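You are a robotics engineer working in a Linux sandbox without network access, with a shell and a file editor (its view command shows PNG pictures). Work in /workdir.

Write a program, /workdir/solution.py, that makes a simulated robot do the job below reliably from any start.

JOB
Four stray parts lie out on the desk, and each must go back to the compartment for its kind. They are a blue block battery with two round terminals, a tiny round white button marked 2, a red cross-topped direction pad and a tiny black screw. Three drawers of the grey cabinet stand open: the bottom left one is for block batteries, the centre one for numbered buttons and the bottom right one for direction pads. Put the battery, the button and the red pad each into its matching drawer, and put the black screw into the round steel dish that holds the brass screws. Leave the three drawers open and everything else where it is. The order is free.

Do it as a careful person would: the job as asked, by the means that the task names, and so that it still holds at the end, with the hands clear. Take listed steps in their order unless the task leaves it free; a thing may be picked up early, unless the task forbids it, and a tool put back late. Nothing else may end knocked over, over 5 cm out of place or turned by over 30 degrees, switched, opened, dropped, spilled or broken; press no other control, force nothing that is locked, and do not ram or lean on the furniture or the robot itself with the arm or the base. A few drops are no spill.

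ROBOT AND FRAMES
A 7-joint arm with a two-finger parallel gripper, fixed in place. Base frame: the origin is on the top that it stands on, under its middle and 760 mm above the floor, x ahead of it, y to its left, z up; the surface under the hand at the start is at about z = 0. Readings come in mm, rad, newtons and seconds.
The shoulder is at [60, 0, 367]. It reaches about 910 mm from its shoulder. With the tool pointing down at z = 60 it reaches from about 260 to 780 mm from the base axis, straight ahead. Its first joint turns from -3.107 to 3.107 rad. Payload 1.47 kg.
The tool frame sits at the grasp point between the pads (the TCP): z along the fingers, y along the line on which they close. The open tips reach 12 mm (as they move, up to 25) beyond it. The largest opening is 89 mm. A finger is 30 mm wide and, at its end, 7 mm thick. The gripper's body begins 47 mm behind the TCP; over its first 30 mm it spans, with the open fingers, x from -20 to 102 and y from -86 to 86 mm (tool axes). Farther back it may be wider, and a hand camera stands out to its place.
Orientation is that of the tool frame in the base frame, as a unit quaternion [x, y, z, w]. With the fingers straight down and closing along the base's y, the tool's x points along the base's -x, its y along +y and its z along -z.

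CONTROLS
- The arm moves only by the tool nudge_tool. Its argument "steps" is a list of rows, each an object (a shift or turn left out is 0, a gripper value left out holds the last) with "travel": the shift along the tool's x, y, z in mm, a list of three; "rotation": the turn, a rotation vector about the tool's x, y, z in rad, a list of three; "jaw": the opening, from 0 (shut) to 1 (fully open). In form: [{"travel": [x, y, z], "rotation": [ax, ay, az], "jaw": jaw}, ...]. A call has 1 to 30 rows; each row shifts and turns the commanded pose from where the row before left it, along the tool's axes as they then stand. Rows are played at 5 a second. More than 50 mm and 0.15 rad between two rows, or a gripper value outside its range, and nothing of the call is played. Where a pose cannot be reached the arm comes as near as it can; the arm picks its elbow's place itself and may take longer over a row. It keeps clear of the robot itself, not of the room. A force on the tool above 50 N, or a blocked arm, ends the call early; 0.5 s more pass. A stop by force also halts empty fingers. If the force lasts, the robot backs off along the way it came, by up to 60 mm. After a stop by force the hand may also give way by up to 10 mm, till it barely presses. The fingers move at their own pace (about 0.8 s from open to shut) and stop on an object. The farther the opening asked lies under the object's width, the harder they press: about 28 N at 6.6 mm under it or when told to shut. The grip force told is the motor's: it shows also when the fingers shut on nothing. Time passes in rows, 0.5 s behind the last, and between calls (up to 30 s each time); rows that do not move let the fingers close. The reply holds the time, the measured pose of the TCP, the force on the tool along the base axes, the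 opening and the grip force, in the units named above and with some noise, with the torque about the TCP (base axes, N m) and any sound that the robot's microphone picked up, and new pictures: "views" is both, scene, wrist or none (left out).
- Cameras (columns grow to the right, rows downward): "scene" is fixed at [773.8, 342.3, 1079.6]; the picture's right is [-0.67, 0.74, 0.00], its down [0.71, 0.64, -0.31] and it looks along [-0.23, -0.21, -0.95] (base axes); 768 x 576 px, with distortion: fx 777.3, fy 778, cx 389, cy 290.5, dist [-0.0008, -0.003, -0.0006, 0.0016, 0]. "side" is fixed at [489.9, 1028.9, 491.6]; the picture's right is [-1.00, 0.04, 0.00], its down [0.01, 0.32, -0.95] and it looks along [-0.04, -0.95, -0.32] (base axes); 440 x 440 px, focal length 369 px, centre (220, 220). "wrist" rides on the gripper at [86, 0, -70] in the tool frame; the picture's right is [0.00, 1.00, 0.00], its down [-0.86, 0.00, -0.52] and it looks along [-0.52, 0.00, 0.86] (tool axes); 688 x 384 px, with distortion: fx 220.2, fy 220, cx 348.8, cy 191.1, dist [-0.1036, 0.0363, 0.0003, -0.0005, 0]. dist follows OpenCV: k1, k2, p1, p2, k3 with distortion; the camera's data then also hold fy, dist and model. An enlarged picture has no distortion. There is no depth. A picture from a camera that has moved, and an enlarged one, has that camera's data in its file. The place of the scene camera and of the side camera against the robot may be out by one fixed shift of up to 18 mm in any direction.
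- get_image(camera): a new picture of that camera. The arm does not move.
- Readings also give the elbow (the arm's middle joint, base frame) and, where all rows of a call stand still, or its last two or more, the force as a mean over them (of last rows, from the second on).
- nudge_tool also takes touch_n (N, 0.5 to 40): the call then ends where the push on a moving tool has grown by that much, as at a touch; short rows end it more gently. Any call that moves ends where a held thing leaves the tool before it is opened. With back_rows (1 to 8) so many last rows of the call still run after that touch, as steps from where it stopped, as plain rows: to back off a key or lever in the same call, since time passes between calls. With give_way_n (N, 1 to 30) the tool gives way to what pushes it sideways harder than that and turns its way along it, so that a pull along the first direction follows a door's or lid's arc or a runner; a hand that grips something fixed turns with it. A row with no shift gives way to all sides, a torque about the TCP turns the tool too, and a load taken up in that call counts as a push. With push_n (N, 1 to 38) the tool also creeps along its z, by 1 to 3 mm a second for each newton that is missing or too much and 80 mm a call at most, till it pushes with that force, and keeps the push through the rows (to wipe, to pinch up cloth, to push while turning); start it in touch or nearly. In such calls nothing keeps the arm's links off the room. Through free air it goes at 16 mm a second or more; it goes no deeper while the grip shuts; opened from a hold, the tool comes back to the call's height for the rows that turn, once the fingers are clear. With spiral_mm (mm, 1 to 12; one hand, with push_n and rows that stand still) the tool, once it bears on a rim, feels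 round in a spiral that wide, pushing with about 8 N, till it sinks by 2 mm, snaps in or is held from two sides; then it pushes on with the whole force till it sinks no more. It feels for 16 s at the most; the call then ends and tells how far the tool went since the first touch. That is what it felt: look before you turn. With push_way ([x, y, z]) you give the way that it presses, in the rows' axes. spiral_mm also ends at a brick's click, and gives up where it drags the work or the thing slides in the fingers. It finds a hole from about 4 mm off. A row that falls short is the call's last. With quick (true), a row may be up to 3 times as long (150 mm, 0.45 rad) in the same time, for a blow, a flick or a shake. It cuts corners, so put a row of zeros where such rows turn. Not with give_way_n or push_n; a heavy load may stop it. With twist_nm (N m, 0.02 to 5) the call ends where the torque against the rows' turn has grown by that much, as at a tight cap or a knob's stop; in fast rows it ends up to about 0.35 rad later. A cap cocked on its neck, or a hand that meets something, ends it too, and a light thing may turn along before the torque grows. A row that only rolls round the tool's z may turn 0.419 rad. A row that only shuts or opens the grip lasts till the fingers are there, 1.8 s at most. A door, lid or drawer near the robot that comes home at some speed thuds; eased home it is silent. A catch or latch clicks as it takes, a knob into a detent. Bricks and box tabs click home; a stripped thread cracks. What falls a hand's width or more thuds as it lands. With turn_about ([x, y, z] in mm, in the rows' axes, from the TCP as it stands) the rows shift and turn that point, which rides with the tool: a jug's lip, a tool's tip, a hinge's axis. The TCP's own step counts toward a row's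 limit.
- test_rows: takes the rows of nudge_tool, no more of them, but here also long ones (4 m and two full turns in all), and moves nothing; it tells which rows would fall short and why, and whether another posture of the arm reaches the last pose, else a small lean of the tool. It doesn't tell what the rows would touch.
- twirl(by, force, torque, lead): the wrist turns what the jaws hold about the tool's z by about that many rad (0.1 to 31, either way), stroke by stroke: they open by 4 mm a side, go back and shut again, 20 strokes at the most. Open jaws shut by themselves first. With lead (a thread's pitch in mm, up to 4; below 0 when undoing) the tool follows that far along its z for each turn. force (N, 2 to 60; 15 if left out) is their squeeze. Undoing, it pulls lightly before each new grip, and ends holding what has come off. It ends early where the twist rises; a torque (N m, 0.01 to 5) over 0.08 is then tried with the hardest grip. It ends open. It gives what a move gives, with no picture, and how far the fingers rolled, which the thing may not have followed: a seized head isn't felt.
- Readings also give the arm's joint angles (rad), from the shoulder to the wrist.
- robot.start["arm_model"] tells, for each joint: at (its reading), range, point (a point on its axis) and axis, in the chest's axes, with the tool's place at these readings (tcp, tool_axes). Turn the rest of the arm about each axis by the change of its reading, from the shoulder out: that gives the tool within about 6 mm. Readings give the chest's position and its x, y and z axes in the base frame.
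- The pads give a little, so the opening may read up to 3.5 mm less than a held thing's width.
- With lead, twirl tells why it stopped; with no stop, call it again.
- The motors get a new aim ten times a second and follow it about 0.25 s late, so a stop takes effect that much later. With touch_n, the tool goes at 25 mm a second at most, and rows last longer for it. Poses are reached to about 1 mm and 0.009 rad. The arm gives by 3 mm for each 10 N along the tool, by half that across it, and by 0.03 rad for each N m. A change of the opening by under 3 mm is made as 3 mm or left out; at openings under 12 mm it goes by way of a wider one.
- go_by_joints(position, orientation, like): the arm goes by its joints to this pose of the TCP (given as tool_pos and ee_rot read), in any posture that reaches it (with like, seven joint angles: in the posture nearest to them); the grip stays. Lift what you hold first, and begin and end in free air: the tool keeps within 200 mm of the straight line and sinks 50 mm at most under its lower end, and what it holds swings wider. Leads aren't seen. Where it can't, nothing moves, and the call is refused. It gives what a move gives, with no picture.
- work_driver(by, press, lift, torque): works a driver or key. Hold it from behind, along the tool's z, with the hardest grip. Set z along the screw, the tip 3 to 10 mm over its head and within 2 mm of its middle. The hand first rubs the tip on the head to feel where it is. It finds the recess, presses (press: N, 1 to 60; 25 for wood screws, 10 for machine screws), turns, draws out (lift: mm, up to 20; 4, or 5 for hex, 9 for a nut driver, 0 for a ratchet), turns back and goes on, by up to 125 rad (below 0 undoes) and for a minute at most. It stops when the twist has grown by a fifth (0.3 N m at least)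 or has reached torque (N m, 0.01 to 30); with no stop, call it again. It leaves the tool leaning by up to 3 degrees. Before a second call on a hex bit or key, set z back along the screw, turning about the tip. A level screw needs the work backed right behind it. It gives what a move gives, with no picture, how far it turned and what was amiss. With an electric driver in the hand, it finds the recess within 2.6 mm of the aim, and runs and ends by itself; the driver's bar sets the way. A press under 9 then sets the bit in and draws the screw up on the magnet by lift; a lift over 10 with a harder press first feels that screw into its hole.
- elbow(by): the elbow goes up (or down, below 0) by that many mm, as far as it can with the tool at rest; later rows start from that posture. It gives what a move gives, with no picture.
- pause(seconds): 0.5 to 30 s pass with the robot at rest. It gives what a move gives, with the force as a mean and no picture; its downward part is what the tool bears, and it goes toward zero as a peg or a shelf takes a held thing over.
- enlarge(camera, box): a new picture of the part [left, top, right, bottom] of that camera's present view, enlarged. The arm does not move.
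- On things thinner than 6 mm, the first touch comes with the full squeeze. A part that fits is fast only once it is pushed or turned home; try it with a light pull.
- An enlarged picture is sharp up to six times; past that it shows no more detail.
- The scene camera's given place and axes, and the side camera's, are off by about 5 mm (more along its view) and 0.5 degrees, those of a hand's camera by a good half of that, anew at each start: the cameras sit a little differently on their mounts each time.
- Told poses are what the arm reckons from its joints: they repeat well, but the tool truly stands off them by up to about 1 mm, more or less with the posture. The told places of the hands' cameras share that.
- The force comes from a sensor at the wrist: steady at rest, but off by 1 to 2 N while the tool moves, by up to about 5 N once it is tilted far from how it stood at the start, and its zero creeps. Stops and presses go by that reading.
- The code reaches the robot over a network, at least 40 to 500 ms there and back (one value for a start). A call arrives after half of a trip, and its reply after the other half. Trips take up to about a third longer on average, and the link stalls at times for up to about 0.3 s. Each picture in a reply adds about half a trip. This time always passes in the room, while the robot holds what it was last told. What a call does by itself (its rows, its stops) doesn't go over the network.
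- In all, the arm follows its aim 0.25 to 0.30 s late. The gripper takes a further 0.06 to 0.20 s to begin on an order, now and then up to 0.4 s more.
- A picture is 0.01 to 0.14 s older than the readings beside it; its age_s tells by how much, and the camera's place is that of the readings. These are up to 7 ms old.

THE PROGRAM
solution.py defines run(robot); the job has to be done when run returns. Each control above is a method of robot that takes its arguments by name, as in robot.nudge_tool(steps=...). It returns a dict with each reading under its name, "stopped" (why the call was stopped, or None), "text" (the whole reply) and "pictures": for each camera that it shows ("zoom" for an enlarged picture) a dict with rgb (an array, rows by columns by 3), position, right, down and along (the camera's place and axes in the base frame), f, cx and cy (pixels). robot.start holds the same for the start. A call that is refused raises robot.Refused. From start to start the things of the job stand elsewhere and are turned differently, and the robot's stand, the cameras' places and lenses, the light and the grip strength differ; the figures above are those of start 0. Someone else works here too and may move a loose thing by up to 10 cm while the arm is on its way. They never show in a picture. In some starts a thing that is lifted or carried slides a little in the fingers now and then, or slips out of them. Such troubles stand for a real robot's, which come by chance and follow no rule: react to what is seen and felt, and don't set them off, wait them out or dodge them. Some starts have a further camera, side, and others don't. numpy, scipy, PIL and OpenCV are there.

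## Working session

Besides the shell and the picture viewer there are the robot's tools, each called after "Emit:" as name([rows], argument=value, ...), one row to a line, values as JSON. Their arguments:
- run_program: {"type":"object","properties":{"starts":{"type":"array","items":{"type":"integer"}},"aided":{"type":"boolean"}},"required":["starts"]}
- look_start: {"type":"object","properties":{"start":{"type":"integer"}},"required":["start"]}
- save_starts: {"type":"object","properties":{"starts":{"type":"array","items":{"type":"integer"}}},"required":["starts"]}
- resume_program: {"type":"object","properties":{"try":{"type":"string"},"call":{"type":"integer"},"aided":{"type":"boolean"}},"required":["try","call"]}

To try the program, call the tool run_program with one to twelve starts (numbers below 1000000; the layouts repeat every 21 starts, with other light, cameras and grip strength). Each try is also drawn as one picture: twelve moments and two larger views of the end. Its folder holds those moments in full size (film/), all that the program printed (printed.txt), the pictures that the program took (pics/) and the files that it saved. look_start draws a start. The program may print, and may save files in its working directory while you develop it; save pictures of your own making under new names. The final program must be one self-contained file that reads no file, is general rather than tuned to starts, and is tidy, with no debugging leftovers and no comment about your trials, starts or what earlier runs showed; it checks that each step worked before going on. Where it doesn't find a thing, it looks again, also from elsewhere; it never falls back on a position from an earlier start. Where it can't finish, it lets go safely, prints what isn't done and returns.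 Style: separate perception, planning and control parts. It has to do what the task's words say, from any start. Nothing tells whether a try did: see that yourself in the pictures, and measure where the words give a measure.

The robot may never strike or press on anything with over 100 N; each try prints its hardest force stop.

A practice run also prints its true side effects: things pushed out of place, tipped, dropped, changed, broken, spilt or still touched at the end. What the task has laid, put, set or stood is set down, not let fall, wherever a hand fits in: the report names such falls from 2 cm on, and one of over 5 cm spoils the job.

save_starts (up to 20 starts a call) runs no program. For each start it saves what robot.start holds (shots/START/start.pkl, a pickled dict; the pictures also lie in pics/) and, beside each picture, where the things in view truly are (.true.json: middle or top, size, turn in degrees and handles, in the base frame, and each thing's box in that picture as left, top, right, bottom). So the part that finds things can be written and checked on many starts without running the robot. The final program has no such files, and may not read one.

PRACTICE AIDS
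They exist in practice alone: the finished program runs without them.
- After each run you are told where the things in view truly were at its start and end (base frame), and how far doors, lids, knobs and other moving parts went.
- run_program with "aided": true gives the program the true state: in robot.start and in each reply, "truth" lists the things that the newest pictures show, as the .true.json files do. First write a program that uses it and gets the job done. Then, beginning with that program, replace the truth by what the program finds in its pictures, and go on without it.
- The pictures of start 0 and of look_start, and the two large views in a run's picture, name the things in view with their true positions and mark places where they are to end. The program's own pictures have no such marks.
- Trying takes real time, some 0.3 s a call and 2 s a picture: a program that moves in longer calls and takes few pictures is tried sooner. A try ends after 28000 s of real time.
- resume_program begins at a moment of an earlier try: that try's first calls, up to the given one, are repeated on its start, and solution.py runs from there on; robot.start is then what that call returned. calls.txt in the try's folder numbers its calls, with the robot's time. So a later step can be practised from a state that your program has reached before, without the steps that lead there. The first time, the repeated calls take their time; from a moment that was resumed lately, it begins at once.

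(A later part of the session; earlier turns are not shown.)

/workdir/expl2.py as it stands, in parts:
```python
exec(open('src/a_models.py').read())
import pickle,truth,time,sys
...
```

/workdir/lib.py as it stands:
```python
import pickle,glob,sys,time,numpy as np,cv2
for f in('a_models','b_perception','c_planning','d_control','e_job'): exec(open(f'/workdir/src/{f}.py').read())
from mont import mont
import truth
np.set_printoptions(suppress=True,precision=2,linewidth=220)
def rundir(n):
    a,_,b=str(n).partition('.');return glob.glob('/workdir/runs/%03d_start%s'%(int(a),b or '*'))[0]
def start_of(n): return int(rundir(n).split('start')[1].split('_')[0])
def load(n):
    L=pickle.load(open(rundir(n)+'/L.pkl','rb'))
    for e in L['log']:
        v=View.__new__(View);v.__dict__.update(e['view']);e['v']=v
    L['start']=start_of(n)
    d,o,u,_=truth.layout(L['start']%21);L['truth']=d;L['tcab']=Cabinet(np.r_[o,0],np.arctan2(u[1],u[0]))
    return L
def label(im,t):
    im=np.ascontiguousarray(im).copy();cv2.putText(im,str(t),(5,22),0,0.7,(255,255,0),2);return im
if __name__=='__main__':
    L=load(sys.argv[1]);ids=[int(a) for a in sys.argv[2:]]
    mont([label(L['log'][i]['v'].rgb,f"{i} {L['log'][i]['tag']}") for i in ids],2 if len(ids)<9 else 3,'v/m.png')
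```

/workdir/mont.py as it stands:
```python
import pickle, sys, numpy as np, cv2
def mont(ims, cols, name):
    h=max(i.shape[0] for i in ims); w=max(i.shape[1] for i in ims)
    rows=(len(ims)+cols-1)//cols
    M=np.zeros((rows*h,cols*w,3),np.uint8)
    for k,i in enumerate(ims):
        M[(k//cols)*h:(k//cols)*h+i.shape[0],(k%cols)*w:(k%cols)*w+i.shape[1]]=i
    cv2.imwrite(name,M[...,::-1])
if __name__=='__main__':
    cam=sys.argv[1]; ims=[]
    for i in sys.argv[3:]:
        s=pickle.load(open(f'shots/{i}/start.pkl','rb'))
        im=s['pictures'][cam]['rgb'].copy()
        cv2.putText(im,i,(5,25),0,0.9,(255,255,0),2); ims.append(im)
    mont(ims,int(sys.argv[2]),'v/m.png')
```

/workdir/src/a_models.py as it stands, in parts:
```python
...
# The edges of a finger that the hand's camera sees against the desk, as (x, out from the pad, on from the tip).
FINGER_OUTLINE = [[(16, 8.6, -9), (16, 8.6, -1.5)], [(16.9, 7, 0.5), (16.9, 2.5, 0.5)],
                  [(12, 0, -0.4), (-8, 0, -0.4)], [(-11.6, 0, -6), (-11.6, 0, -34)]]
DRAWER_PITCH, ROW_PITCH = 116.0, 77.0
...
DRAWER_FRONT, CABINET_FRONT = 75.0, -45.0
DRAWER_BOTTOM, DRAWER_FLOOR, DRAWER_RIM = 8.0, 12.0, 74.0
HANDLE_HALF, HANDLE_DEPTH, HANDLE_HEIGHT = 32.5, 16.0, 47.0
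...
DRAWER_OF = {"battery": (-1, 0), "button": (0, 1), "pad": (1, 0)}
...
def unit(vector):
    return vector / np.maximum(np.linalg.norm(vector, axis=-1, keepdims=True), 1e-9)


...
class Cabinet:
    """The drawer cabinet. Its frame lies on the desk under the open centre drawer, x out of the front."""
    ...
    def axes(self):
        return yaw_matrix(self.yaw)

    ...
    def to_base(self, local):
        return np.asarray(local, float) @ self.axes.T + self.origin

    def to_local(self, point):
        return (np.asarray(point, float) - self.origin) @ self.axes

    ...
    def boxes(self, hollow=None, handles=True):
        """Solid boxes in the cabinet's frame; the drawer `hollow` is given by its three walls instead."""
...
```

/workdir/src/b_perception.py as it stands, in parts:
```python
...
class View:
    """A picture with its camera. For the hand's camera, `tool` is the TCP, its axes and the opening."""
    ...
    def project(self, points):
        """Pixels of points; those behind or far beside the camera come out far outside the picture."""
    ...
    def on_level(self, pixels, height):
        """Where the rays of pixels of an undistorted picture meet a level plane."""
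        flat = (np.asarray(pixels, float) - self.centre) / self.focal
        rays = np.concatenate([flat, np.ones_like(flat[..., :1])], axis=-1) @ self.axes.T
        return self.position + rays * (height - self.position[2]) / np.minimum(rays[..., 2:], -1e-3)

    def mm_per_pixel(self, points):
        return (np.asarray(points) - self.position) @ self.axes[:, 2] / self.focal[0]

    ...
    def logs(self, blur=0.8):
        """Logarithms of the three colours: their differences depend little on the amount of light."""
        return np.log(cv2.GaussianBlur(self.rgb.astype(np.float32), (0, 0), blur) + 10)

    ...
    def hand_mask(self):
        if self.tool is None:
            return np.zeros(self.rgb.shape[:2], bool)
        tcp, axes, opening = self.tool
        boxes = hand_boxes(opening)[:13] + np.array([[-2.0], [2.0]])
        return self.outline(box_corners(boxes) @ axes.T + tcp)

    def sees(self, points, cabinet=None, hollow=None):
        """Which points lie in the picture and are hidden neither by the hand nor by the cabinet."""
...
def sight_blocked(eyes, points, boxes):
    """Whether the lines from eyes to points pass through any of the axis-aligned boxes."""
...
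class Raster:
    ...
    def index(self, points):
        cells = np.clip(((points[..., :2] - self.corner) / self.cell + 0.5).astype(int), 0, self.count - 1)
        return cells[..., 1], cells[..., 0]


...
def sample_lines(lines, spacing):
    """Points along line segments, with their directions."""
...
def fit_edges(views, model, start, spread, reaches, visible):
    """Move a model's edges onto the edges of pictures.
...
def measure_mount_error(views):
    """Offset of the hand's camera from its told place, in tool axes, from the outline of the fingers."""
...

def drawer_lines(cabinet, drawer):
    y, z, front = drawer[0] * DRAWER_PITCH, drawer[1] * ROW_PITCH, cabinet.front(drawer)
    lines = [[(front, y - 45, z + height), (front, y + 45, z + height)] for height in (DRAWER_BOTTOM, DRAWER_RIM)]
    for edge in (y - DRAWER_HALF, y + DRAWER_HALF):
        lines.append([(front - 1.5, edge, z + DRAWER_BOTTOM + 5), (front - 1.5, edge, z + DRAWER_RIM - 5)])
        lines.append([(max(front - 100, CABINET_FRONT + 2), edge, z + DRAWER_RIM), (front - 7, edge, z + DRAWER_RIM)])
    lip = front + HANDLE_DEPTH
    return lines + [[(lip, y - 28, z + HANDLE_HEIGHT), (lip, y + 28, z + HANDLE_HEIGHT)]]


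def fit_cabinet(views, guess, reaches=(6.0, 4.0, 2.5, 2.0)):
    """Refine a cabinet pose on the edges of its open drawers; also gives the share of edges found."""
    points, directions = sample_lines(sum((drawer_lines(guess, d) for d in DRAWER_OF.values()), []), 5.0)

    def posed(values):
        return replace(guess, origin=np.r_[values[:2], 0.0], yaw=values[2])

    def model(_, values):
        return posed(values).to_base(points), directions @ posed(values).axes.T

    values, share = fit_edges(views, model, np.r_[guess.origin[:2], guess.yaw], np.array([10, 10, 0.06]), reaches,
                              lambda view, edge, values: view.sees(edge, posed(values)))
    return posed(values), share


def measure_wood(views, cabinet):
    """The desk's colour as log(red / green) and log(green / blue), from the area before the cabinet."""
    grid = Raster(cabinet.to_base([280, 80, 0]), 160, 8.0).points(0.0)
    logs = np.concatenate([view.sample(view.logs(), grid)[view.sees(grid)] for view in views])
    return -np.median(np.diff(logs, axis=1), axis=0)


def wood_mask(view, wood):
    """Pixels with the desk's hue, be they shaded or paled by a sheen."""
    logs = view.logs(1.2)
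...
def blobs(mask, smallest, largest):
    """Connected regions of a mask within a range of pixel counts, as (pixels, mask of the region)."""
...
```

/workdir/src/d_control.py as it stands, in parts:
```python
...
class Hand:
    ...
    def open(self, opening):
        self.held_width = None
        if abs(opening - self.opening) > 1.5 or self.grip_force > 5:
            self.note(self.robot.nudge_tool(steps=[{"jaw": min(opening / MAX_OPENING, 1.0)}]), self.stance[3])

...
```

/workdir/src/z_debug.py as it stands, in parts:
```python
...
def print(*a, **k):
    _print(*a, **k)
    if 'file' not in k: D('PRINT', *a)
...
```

```bash
cd /workdir && python3 - <<'E'
s=open('src/a_models.py').read()
s=s.replace('''FINGER_OUTLINE = [[(16, 8.6, -9), (16, 8.6, -1.5)], [(16.9, 7, 0.5), (16.9, 2.5, 0.5)],
                  [(12, 0, -0.4), (-8, 0, -0.4)], [(-11.6, 0, -6), (-11.6, 0, -34)]]''','''FINGER_OUTLINE = [[(13.8, 8.6, -11), (13.8, 8.6, -3.5)], [(14.7, 7, -1.5), (14.7, 2.5, -1.5)],
                  [(10, 0, -2.4), (-10, 0, -2.4)], [(-13.8, 0, -8), (-13.8, 0, -36)]]''')
open('src/a_models.py','w').write(s)
E
cat > t9.py <<'E'
exec(open('lib.py').read().split("if __name__")[0])
M=pickle.load(open('mounts.pkl','rb'))
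def corrected(v,m):
    w=View.__new__(View);w.__dict__.update(v.__dict__);w.mount_error=m[:3];w.axes=Rotation.from_rotvec(v.tool[1]@m[3:6]/1000).as_matrix()@v.axes;return w
for n,m in M.items():
    L=load(n);cab=L['tcab']
    F=[e['v'] for e in L['log'] if e['tag']=='look_at_fingers']
    for v in F: v.mount_error=np.zeros(3)
    print(n,'true',m[:6],'fingers',[measure_mount_error([f]) for f in F])
    V=[corrected(e['v'],m) for e in L['log'] if e['tag'] in('look_at_front','examine_drawer','look_over')]
    def model(v,x):
        global DRAWER_RIM,DRAWER_BOTTOM,DRAWER_HALF,HANDLE_HEIGHT,HANDLE_DEPTH,DRAWER_PITCH,ROW_PITCH
        DRAWER_RIM,DRAWER_BOTTOM,DRAWER_HALF,HANDLE_HEIGHT,HANDLE_DEPTH,DRAWER_PITCH,ROW_PITCH=x[3:]
        c=Cabinet(np.r_[x[:2],0],x[2]);P=[];Dd=[]
        for d in DRAWER_OF.values():
            for a,b in np.array(drawer_lines(c,d),float):
                P.append(np.linspace(a,b,14));Dd.append(np.tile(unit(b-a),(14,1)))
        return c.to_base(np.concatenate(P)),np.concatenate(Dd)@c.axes.T
    x,sh=fit_edges(V,model,np.r_[cab.origin[:2],cab.yaw,76,10,54,47,16,116,77],np.array([10,10,.06,5,5,3,5,5,3,3.]),(5,3.5,2.5,2.,1.5),lambda v,e,x:v.sees(e,Cabinet(np.r_[x[:2],0],x[2])))
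    print('   ',len(V),cab.to_local(np.r_[x[:2],0]),np.degrees(x[2]-cab.yaw).round(2),x[3:],sh)
E
python3 t9.py
```

```text
9.0 true [ 0.81 -2.1  -1.29  4.13 -0.64  1.16] fingers [(array([-0.65, -3.33,  0.48]), np.float64(0.9736842105263158)), (array([-0.62, -3.31,  0.41]), np.float64(0.9868421052631579))]
    10 [-2.48  0.6   0.  ] -0.16 [ 76.04   8.29  54.24  46.63  18.9  116.28  77.75] 0.7493036211699164
9.4 true [-2.77  0.86  1.41 -1.61 -0.65 -0.48] fingers [(array([-1.61,  0.27,  0.54]), np.float64(0.935064935064935)), (array([-1.48,  0.26,  0.5 ]), np.float64(1.0))]
    10 [-2.16 -0.34  0.  ] -0.08 [ 73.26   6.33  54.31  45.01  20.18 116.03  77.32] 0.7730398899587345
9.11 true [ 2.31 -0.68 -0.07  3.26 -2.29  0.12] fingers [(array([ 1.38, -1.44, -2.35]), np.float64(1.0)), (array([ 1.33, -1.42, -2.31]), np.float64(1.0))]
    10 [-4.83  1.08  0.  ] 0.14 [ 74.65   7.72  53.38  46.66  20.12 116.23  77.3 ] 0.7580372250423012
9.17 true [ 0.14  1.31  2.64 -4.37  1.47 -1.29] fingers [(array([0.25, 0.41, 3.4 ]), np.float64(1.0)), (array([0.22, 0.41, 3.42]), np.float64(0.9861111111111112))]
    10 [-0.65  0.22  0.  ] 0.0 [ 75.83   8.36  53.98  46.51  18.34 116.14  77.73] 0.7903871829105474
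9.18 true [-2.92 -1.4  -1.61  0.28 -0.14  0.97] fingers [(array([-1.54, -1.41, -1.18]), np.float64(0.9871794871794872)), (array([-1.56, -1.39, -1.12]), np.float64(1.0))]
    10 [-3.26 -0.64  0.  ] 0.1 [ 75.26   7.57  54.11  46.59  19.15 116.34  77.59] 0.7941176470588235
```

```bash
cd /workdir && cat > t10.py <<'E'
exec(open('lib.py').read().split("if __name__")[0])
M=pickle.load(open('mounts.pkl','rb'))
def corrected(v,m):
    w=View.__new__(View);w.__dict__.update(v.__dict__);w.mount_error=m[:3];w.axes=Rotation.from_rotvec(v.tool[1]@m[3:6]/1000).as_matrix()@v.axes;return w
ims=[]
for n in ('9.0','9.17'):
    L=load(n);cab=L['tcab'];m=M[n]
    V=[corrected(e['v'],m) for e in L['log'] if e['tag'] in('look_at_front','examine_drawer')]
    for v in (V[0],V[3]):
        im=v.rgb.copy()
        for d in DRAWER_OF.values():
            P,_=sample_lines(drawer_lines(cab,d),6)
            P=cab.to_base(P)
            for p in v.project(P[v.sees(P,cab)]): cv2.circle(im,tuple((p*8).astype(int)),6,(255,0,0),-1,cv2.LINE_AA,3)
        ims.append(im)
print(ims[0].shape)
mont(ims,2,'v/m.png')
E
python3 t10.py; cat mont.py; python3 -c "
import json;d=json.load(open('shots/0/pics/000_scene.true.json'))
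for t in (d if isinstance(d,list) else d['things']): print(t)" | cut -c1-330 | head -40
```

```text
(382, 688, 3)
import pickle, sys, numpy as np, cv2
def mont(ims, cols, name):
    h=max(i.shape[0] for i in ims); w=max(i.shape[1] for i in ims)
    rows=(len(ims)+cols-1)//cols
    M=np.zeros((rows*h,cols*w,3),np.uint8)
    for k,i in enumerate(ims):
        M[(k//cols)*h:(k//cols)*h+i.shape[0],(k%cols)*w:(k%cols)*w+i.shape[1]]=i
    cv2.imwrite(name,M[...,::-1])
if __name__=='__main__':
    cam=sys.argv[1]; ims=[]
    for i in sys.argv[3:]:
        s=pickle.load(open(f'shots/{i}/start.pkl','rb'))
        im=s['pictures'][cam]['rgb'].copy()
        cv2.putText(im,i,(5,25),0,0.9,(255,255,0),2); ims.append(im)
    mont(ims,int(sys.argv[2]),'v/m.png')
{'name': 'block battery', 'centre': [570.0, 398.0, 24.0], 'size': [26.0, 18.0, 48.0], 'yaw': 11.0, 'tilt': 0, 'foot_top_z': [0.0, 49.0], 'box': [503, 434, 527, 461]}
{'name': 'bottom left spares cabinet drawer inside', 'top': [864.0, 198.0, 12.0], 'size': [102.0, 145.0], 'yaw': -135.0}
{'name': 'face button', 'centre': [454.0, 144.0, 5.0], 'size': [12.0, 12.0, 10.0], 'yaw': 61.0, 'tilt': 0, 'foot_top_z': [0.0, 10.0], 'box': [424, 267, 432, 276]}
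{'name': 'middle middle spares cabinet drawer inside', 'top': [782.0, 116.0, 89.0], 'size': [102.0, 145.0], 'yaw': -135.0}
{'name': 'red direction pad', 'centre': [591.0, 93.0, 4.0], 'size': [25.0, 25.0, 8.0], 'yaw': -26.0, 'tilt': 0, 'foot_top_z': [0.0, 9.0], 'box': [329, 307, 347, 326]}
{'name': 'bottom right spares cabinet drawer inside', 'top': [700.0, 34.0, 12.0], 'size': [102.0, 145.0], 'yaw': -135.0}
{'name': 'screw dish', 'centre': [245.0, 188.0, 12.0], 'size': [100.0, 98.0, 24.0], 'yaw': 125.0, 'tilt': 0, 'foot_top_z': [0.0, 24.0], 'box': [511, 156, 579, 218]}
{'name': 'repair card', 'centre': [431.0, 460.0, 0.0], 'size': [127.0, 76.0, 0.0], 'yaw': -135.0, 'tilt': 0, 'foot_top_z': [0.0, 0.0], 'box': [578, 359, 645, 453]}
{'name': 'rubber stamp', 'centre': [544.0, 573.0, 39.0], 'size': [62.0, 32.0, 78.0], 'yaw': -135.0, 'tilt': 0, 'foot_top_z': [0.0, 78.0], 'handles': [[544.0, 573.0, 61.0]], 'box': [615, 501, 656, 551]}
{'name': 'open ink pad', 'centre': [601.0, 488.0, 6.0], 'size': [85.0, 60.0, 11.0], 'yaw': -135.0, 'tilt': 0, 'foot_top_z': [0.0, 11.0], 'box': [526, 480, 578, 549]}
```

View /workdir/v/m.png

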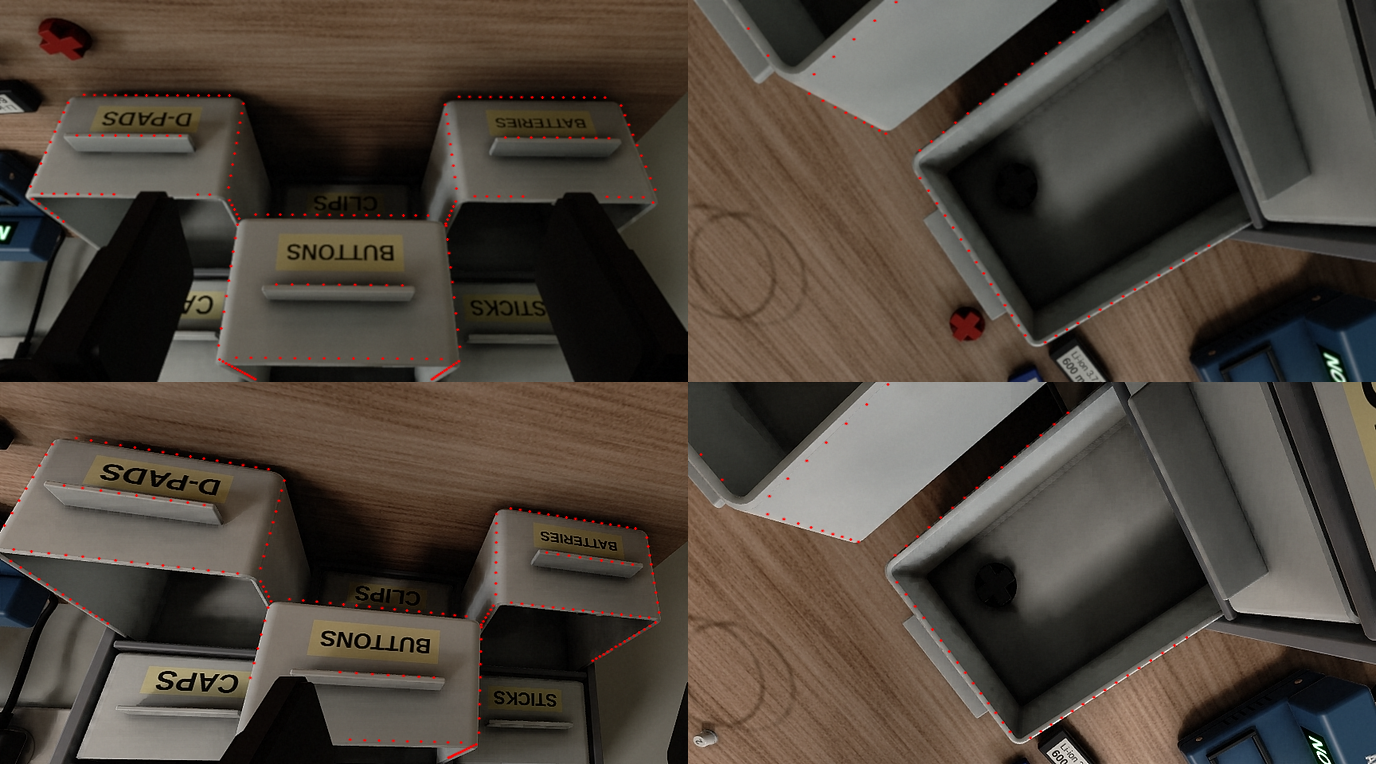

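```bash
cd /workdir && cat > t11.py <<'E'
exec(open('lib.py').read().split("if __name__")[0])
L=load('9.0');cab=L['tcab']
v=[e['v'] for e in L['log'] if e['tag']=='examine_drawer'][2]
print(cab.to_local(v.position))
P=cab.to_base([[75,116,74],[91,116,47],[30,170,74],[70,170,74],[70,62,74]])
print(v.project(P),v.sees(P),v.sees(P,cab),v.hand_mask().mean())
for b in cab.boxes()+np.array([[.8],[-.8]]):
    s=sight_blocked(cab.to_local(v.position),cab.to_local(P),[b])
    if s.any():print(b,s)
E
python3 t11.py
```

```text
[ 37.34 112.01 261.8 ]
[[281.49 261.23]
 [265.69 270.55]
 [414.79 304.31]
 [348.27 343.76]
 [220.27 150.78]] [ True  True  True  True  True] [ True False  True  True  True] 0.0
[[ 75.8  84.3  40.8]
 [ 90.2 147.7  52.2]] [False  True False False False]
```

```bash
cd /workdir && python3 -c "
import cv2
m=cv2.imread('v/m.png');cv2.imwrite('v/c.png',cv2.resize(m[120:370,860:1160],None,fx=3,fy=3,interpolation=cv2.INTER_CUBIC))"
```

```text
(no output)
```

View /workdir/v/c.png

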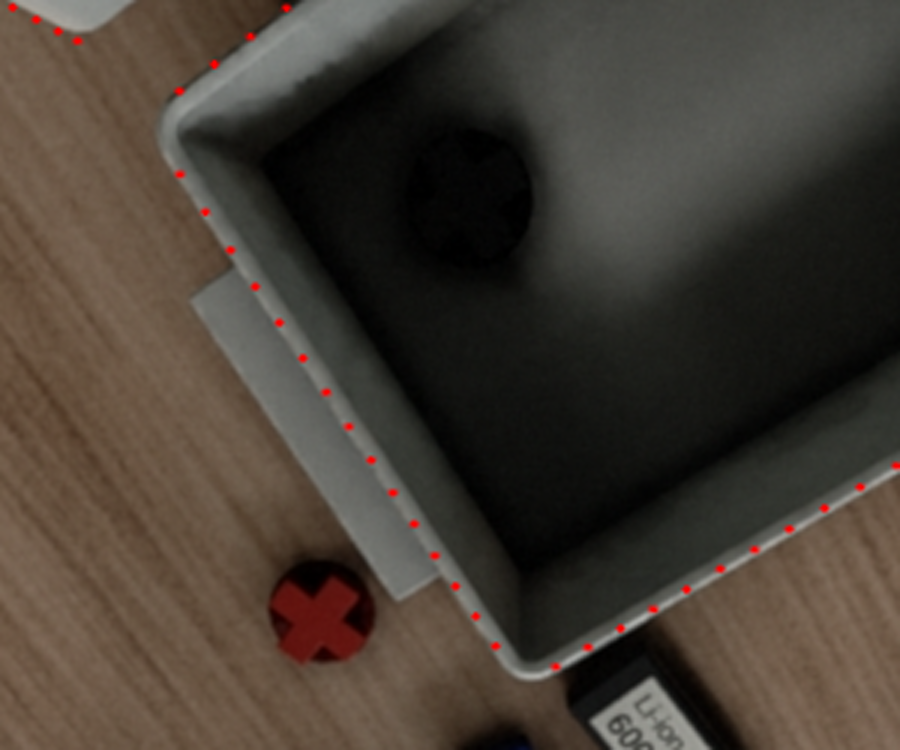

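```bash
cd /workdir && python3 - <<'E'
s=open('src/a_models.py').read()
s=s.replace("DRAWER_BOTTOM, DRAWER_FLOOR, DRAWER_RIM = 8.0, 12.0, 74.0","DRAWER_BOTTOM, DRAWER_FLOOR, DRAWER_RIM = 8.0, 12.0, 76.0")
open('src/a_models.py','w').write(s)
s=open('src/b_perception.py').read()
a=s.index("def drawer_lines");b=s.index("def fit_cabinet")
s=s[:a]+'''def drawer_lines(cabinet, drawer):
    """The edges of an open drawer: its front's foot and sides, its rim and its handle's lip."""
    y, z, front = drawer[0] * DRAWER_PITCH, drawer[1] * ROW_PITCH, cabinet.front(drawer)
    foot, rim, lip = z + DRAWER_BOTTOM, z + DRAWER_RIM, front + HANDLE_DEPTH
    lines = [[(front, y - 45, foot), (front, y + 45, foot)], [(front - 2, y - 45, rim), (front - 2, y + 45, rim)],
             [(lip, y - 28, z + HANDLE_HEIGHT), (lip, y + 28, z + HANDLE_HEIGHT)]]
    for side in (-1, 1):
        edge, wall = y + side * DRAWER_HALF, y + side * (DRAWER_HALF - 1)
        lines.append([(front - 2, edge, foot + 5), (front - 2, edge, rim - 5)])
        lines.append([(max(front - 100, CABINET_FRONT + 2), wall, rim), (front - 7, wall, rim)])
    return lines


'''+s[b:]
open('src/b_perception.py','w').write(s)
E
cat > t12.py <<'E'
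exec(open('lib.py').read().split("if __name__")[0])
for n in ('9.0','9.4','9.11','9.17','9.18','8'):
    L=load(n);cab=L['tcab']
    F=[e['v'] for e in L['log'] if e['tag'] in('look_at_fingers','calibrate')]
    for v in F: v.mount_error=np.zeros(3)
    m,_=measure_mount_error(F[:1])
    V=[e['v'] for e in L['log'] if e['tag'] in('look_at_front','examine_drawer')][:4]
    for v in V: v.mount_error=m
    c=Cabinet(cab.origin+[2,-2,0],cab.yaw+.01);o=[]
    for k in range(1,len(V)+1):
        c,sh=fit_cabinet(V[:k],c);o.append((cab.to_local(c.origin)[:2].round(1).tolist(),round(float(np.degrees(c.yaw-cab.yaw)),2),round(float(sh),2)))
    print(n,m,o)
E
python3 t12.py
```

```text
9.0 [-0.65 -3.33  0.48] [([-2.3, 1.4], -0.7, 0.68), ([-0.8, 0.4], 0.13, 0.73), ([-0.3, 0.4], -0.14, 0.79), ([-0.3, 0.6], -0.13, 0.76)]
9.4 [-1.61  0.27  0.54] [([2.6, 1.5], -0.5, 0.43), ([2.3, 0.2], -0.57, 0.38), ([0.5, -3.0], -0.49, 0.65), ([-0.3, -3.0], -0.09, 0.62)]
9.11 [ 1.38 -1.44 -2.35] [([-4.9, -0.0], 0.47, 0.75), ([-4.3, 1.3], 0.66, 0.67), ([-3.0, 1.4], 0.12, 0.73), ([-2.6, 1.6], -0.04, 0.78)]
9.17 [0.25 0.41 3.4 ] [([0.1, 1.2], 0.79, 0.67), ([0.3, 1.1], 0.86, 0.66), ([2.3, -0.8], 0.16, 0.68), ([2.5, -0.7], 0.02, 0.75)]
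9.18 [-1.54 -1.41 -1.18] [([-0.2, -0.8], 0.19, 0.63), ([-1.5, 0.4], -0.72, 0.57), ([-2.8, 0.2], -0.11, 0.66), ([-3.0, 0.1], 0.05, 0.65)]
8 [ 2.25  1.13 -0.7 ] [([0.5, 0.7], -0.16, 0.5), ([-1.2, 3.0], -0.99, 0.42), ([-1.9, 3.5], -0.84, 0.55), ([-2.4, 3.4], -0.55, 0.6)]
```

```bash
cd /workdir && cat > t13.py <<'E'
exec(open('lib.py').read().split("if __name__")[0])
M=pickle.load(open('mounts.pkl','rb'))
def fit2(views, guess, reaches=(6.0, 4.0, 2.5, 2.0),st=1.0,sr=.003):
    points, directions = sample_lines(sum((drawer_lines(guess, d) for d in DRAWER_OF.values()), []), 5.0)
    def posed(values): return replace(guess, origin=np.r_[values[:2], 0.0], yaw=values[2])
    def model(view, values):
        P=posed(values).to_base(points)-view.tool[1]@values[3:6]
        P=P-np.cross(view.tool[1]@values[6:9],P-view.position)
        return P, directions @ posed(values).axes.T
    values, share = fit_edges(views, model, np.r_[guess.origin[:2], guess.yaw,np.zeros(6)], np.r_[10, 10, 0.06,[st]*3,[sr]*3], reaches,
                              lambda view, edge, values: view.sees(posed(values).to_base(points), posed(values)))
    return posed(values), share,values[3:]
for n in ('9.0','9.4','9.11','9.17','9.18','8'):
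    L=load(n);cab=L['tcab']
    F=[e['v'] for e in L['log'] if e['tag'] in('look_at_fingers','calibrate')]
    for v in F: v.mount_error=np.zeros(3)
    m,_=measure_mount_error(F[:1])
    V=[e['v'] for e in L['log'] if e['tag'] in('look_at_front','examine_drawer')][:4]
    S=[e['v'] for e in L['log'] if e['tag'] in('look_over',)]
    for v in V+S: v.mount_error=m
    print(n,m,M.get(n))
    for st,sr in((1,.003),(.3,.001)):
      c=Cabinet(cab.origin+[2,-2,0],cab.yaw+.01);o=[]
      for k in range(1,len(V)+1):
        c,sh,e=fit2(S+V[:k],c,st=st,sr=sr);o.append((cab.to_local(c.origin)[:2].round(1).tolist(),round(float(np.degrees(c.yaw-cab.yaw)),2),round(float(sh),2)))
      print('   ',o,m+e[:3],e[3:]*1000)
E
python3 t13.py
```

```text
9.0 [-0.65 -3.33  0.48] [ 0.81 -2.1  -1.29  4.13 -0.64  1.16  1.47]
    [([-2.6, -2.7], 0.01, 0.73), ([-0.4, 0.0], -0.03, 0.75), ([-0.3, -0.0], -0.04, 0.78), ([-0.3, 0.1], -0.04, 0.76)] [-0.12 -2.47  0.25] [ 4.39 -0.68 -1.4 ]
    [([-2.6, -2.7], 0.02, 0.74), ([-0.3, 0.1], -0.03, 0.76), ([-0.3, 0.0], -0.03, 0.78), ([-0.3, 0.1], -0.05, 0.76)] [-0.31 -2.46  0.22] [ 4.52 -0.15 -1.25]
9.4 [-1.61  0.27  0.54] [-2.77  0.86  1.41 -1.61 -0.65 -0.48 -0.1 ]
    [([-3.6, -2.6], 0.15, 0.71), ([-0.5, -1.0], 0.14, 0.77), ([-0.5, -1.0], -0.01, 0.78), ([0.2, -0.0], 0.05, 0.78)] [-3.01  0.05  1.53] [-2.91 -7.01 -6.29]
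    [([-3.6, -2.5], 0.14, 0.71), ([-0.6, -1.0], 0.12, 0.78), ([-0.6, -1.3], 0.01, 0.77), ([0.1, -0.2], 0.03, 0.78)] [-2.86  0.25  1.2 ] [-2.61 -6.71 -5.68]
9.11 [ 1.38 -1.44 -2.35] [ 2.31 -0.68 -0.07  3.26 -2.29  0.12  0.35]
    [([-3.4, 1.0], 0.13, 0.81), ([-3.0, 1.0], 0.12, 0.83), ([-2.9, 0.9], 0.07, 0.85), ([-2.7, 1.1], 0.02, 0.85)] [ 1.69 -1.39 -2.46] [0.27 2.46 2.61]
    [([-3.1, 0.9], 0.13, 0.79), ([-3.0, 1.0], 0.09, 0.85), ([-2.9, 0.9], 0.07, 0.86), ([-2.7, 1.1], 0.02, 0.83)] [ 1.47 -1.45 -2.43] [0.04 2.99 2.6 ]
9.17 [0.25 0.41 3.4 ] [ 0.14  1.31  2.64 -4.37  1.47 -1.29  1.45]
    [([1.6, -0.3], -0.07, 0.75), ([1.4, -0.1], -0.1, 0.76), ([1.4, -0.1], -0.11, 0.78), ([1.4, -0.0], -0.08, 0.79)] [0.14 0.62 4.02] [-6.46 -1.24  1.41]
    [([1.4, -0.2], -0.06, 0.76), ([1.4, -0.1], -0.09, 0.75), ([1.5, -0.1], -0.1, 0.77), ([1.4, -0.1], -0.08, 0.79)] [0.19 0.48 3.99] [-6.84 -1.38  1.04]
9.18 [-1.54 -1.41 -1.18] [-2.92 -1.4  -1.61  0.28 -0.14  0.97  1.04]
    [([-1.1, -1.0], 0.03, 0.72), ([-0.8, -0.7], 0.01, 0.74), ([-0.7, -0.8], -0.04, 0.74), ([-0.7, -0.8], -0.02, 0.75)] [-4.21 -1.61 -0.87] [-1.64  0.75  4.22]
    [([-1.1, -1.0], 0.03, 0.72), ([-0.6, -0.8], -0.01, 0.73), ([-0.7, -0.8], -0.05, 0.74), ([-0.7, -0.8], -0.03, 0.74)] [-4.12 -1.51 -0.82] [-1.36  0.36  4.36]
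8 [ 2.25  1.13 -0.7 ] None
    [([-1.7, 1.9], -0.06, 0.78), ([-1.9, 2.0], -0.13, 0.76), ([-1.9, 1.9], -0.16, 0.73), ([-1.7, 2.0], -0.18, 0.75)] [ 1.7  -0.49 -1.34] [-1.33 -3.14  0.17]
    [([-1.7, 1.9], -0.06, 0.79), ([-2.0, 2.0], -0.13, 0.74), ([-1.9, 1.9], -0.16, 0.73), ([-1.7, 1.9], -0.19, 0.75)] [ 1.82 -0.3  -1.37] [-0.23 -3.36  0.11]
```

```bash
cd /workdir && python3 - <<'E'
s=open('src/b_perception.py').read()
a=s.index("def fit_cabinet");b=s.index("def measure_wood")
s=s[:a]+'''def fit_cabinet(views, guess, reaches=(6.0, 4.0, 2.5, 2.0)):
    """Refine a cabinet pose on the edges of its open drawers; also gives the share of edges found.

    What error is left in the place and the aim of the hand's camera is fitted along with it.
    """
    points, directions = sample_lines(sum((drawer_lines(guess, d) for d in DRAWER_OF.values()), []), 5.0)

    def posed(values):
        return replace(guess, origin=np.r_[values[:2], 0.0], yaw=values[2])

    def model(view, values):
        shift, turn = values[3:].reshape(2, 3) @ view.tool[1].T
        edges = posed(values).to_base(points) - shift
        return edges - np.cross(turn, edges - view.position), directions @ posed(values).axes.T

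    def visible(view, _, values):
        return view.sees(posed(values).to_base(points), posed(values))

    start, spread = np.r_[guess.origin[:2], guess.yaw, np.zeros(6)], np.r_[10, 10, 0.06, [0.3] * 3, [0.001] * 3]
    values, share = fit_edges(views, model, start, spread, reaches, visible)
    return posed(values), share


'''+s[b:]
open('src/b_perception.py','w').write(s)
E
cat > t14.py <<'E'
exec(open('lib.py').read().split("if __name__")[0])
ims=[]
for n in ('9.0','9.4','9.11','9.17','9.18','8'):
    L=load(n)
    V=[e['v'] for e in L['log'] if e['tag'] in('inspect',)][:4]
    for v in V: ims.append(label(cv2.resize(v.rgb,(344,192),interpolation=cv2.INTER_AREA),n))
    ims+= [ims[-1]*0]*(4-len(V))
mont(ims,4,'v/m.png')
E
python3 t14.py
```

```text
(no output)
```

View /workdir/v/m.png

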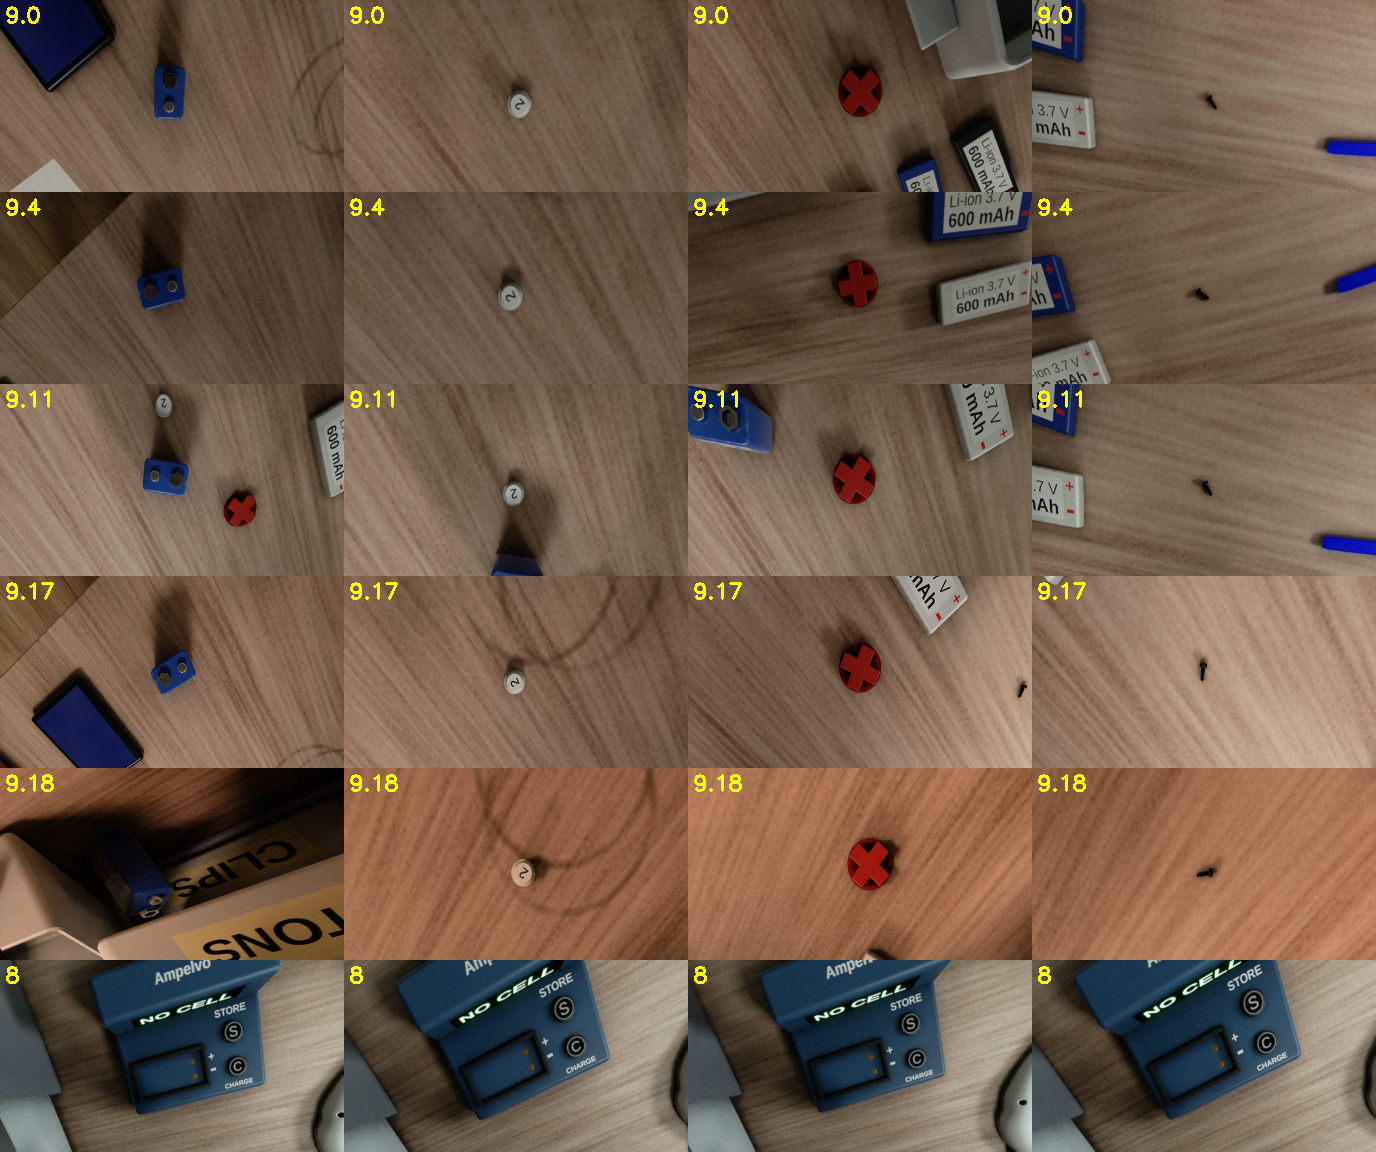

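```bash
cd /workdir && cat > t15.py <<'E'
exec(open('lib.py').read().split("if __name__")[0])
ims=[]
for n in ('9.0','9.4','9.11','9.17','9.18','8','9.12'):
    L=load(n);cab=L['tcab'];w=L['wood'];print(n,'wood',w)
    P=np.array(L['truth']['block battery']['centre'],float);row=[]
    for e in L['log']:
        v=e['v']
        if e['tag'] in('look_over','look_at_front','examine_drawer','inspect') and v.sees(P,cab):
            p=v.project(P);s=v.mm_per_pixel(P);r=int(45/s)
            c=cv2.getRectSubPix(v.rgb,(2*r,2*r),tuple(p));row.append(label(cv2.resize(c,(170,170),interpolation=cv2.INTER_CUBIC),'%.1f'%s))
    ims+=(row+[np.zeros((170,170,3),np.uint8)]*8)[:8]
    out={}
    for e in L['log']:
        v=e['v']
        if e['tag'] not in('look_over','look_at_front','inspect'):continue
        lg=v.logs();t=np.stack([lg[...,2]-lg[...,0]+w.sum(),lg[...,2]-lg[...,1]+w[1]],-1)
        for px,reg in blobs((t[...,0]>.8)&(t[...,1]>.3),60,1e9):
            q=cab.to_local(v.on_level(px.mean(0),15));k='batt' if np.linalg.norm(q[:2]-cab.to_local(P)[:2])<25 else str((q[:2]/60).round()*60)
            out.setdefault(k,[]).append(np.r_[np.median(t[reg],0),np.median(lg[reg].mean(-1))-np.median(lg.mean(-1))])
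    print('   ',{k:np.median(x,0).round(2).tolist() for k,x in out.items() if len(x)>1 or k=='batt'})
mont(ims,8,'v/m.png')
E
python3 t15.py
```

```text
9.0 wood [0.2 0.2]
    {'[ 420. -120.]': [1.5099999904632568, 1.1299999952316284, -1.1399999856948853], 'batt': [1.5399999618530273, 0.8700000047683716, -0.6800000071525574], '[120. 240.]': [1.1399999856948853, 0.8399999737739563, -0.8399999737739563]}
9.4 wood [0.19 0.2 ]
    {'[ 420. -120.]': [1.5399999618530273, 1.149999976158142, -1.0299999713897705], 'batt': [1.5, 0.9100000262260437, -0.7400000095367432], '[120. 240.]': [1.4700000286102295, 0.9200000166893005, -0.6499999761581421], '[-60. 300.]': [1.1399999856948853, 0.5, -0.7300000190734863]}
9.11 wood [0.17 0.18]
    {'[120. 240.]': [1.3700000047683716, 0.8999999761581421, -0.7300000190734863], '[120. 420.]': [2.4200000762939453, 1.9900000095367432, -0.7599999904632568], 'batt': [1.4500000476837158, 0.8299999833106995, -0.7799999713897705]}
9.17 wood [0.23 0.2 ]
    {'batt': [1.5, 0.8600000143051147, -0.7099999785423279], '[ 420. -120.]': [1.4600000381469727, 1.100000023841858, -0.9200000166893005], '[120. 240.]': [1.2799999713897705, 0.8500000238418579, -0.6100000143051147], '[-60. 300.]': [1.100000023841858, 0.47999998927116394, -0.5799999833106995]}
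9.18 wood [0.39 0.36]
    {'[ 360. -120.]': [1.4900000095367432, 1.1299999952316284, -1.0099999904632568], '[120. 240.]': [1.149999976158142, 0.8399999737739563, -0.5799999833106995], 'batt': [1.090000033378601, 0.7400000095367432, -1.2599999904632568], '[-60. 300.]': [1.2000000476837158, 0.5099999904632568, -0.5899999737739563]}
8 wood [0.13 0.19]
    {'batt': [1.2999999523162842, 0.800000011920929, -0.7400000095367432], '[ 360. -120.]': [1.5, 1.1200000047683716, -1.0499999523162842], '[120. 180.]': [1.350000023841858, 0.8700000047683716, -0.75], '[120. 420.]': [2.5199999809265137, 2.0, -0.7599999904632568], '[120. 240.]': [1.2699999809265137, 0.9100000262260437, -0.7200000286102295], '[120. 480.]': [2.2300000190734863, 1.850000023841858, -0.8899999856948853], '[180. 540.]': [1.0199999809265137, 0.3100000023841858, -1.0399999618530273], '[240. 540.]': [1.0, 0.3100000023841858, -1.0], '[240. 600.]': [1.0399999618530273, 0.3100000023841858, -0.9700000286102295], '[-60. 300.]': [1.159999966621399, 0.49000000953674316, -0.4099999964237213], '[ 420. -180.]': [1.5, 1.1100000143051147, -0.9200000166893005]}
9.12 wood [0.27 0.32]
    {'batt': [1.4900000095367432, 0.9300000071525574, -0.4300000071525574], '[120. 240.]': [1.1200000047683716, 0.7599999904632568, -0.3799999952316284], '[180. 540.]': [0.9800000190734863, 0.3400000035762787, -0.7200000286102295]}
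```

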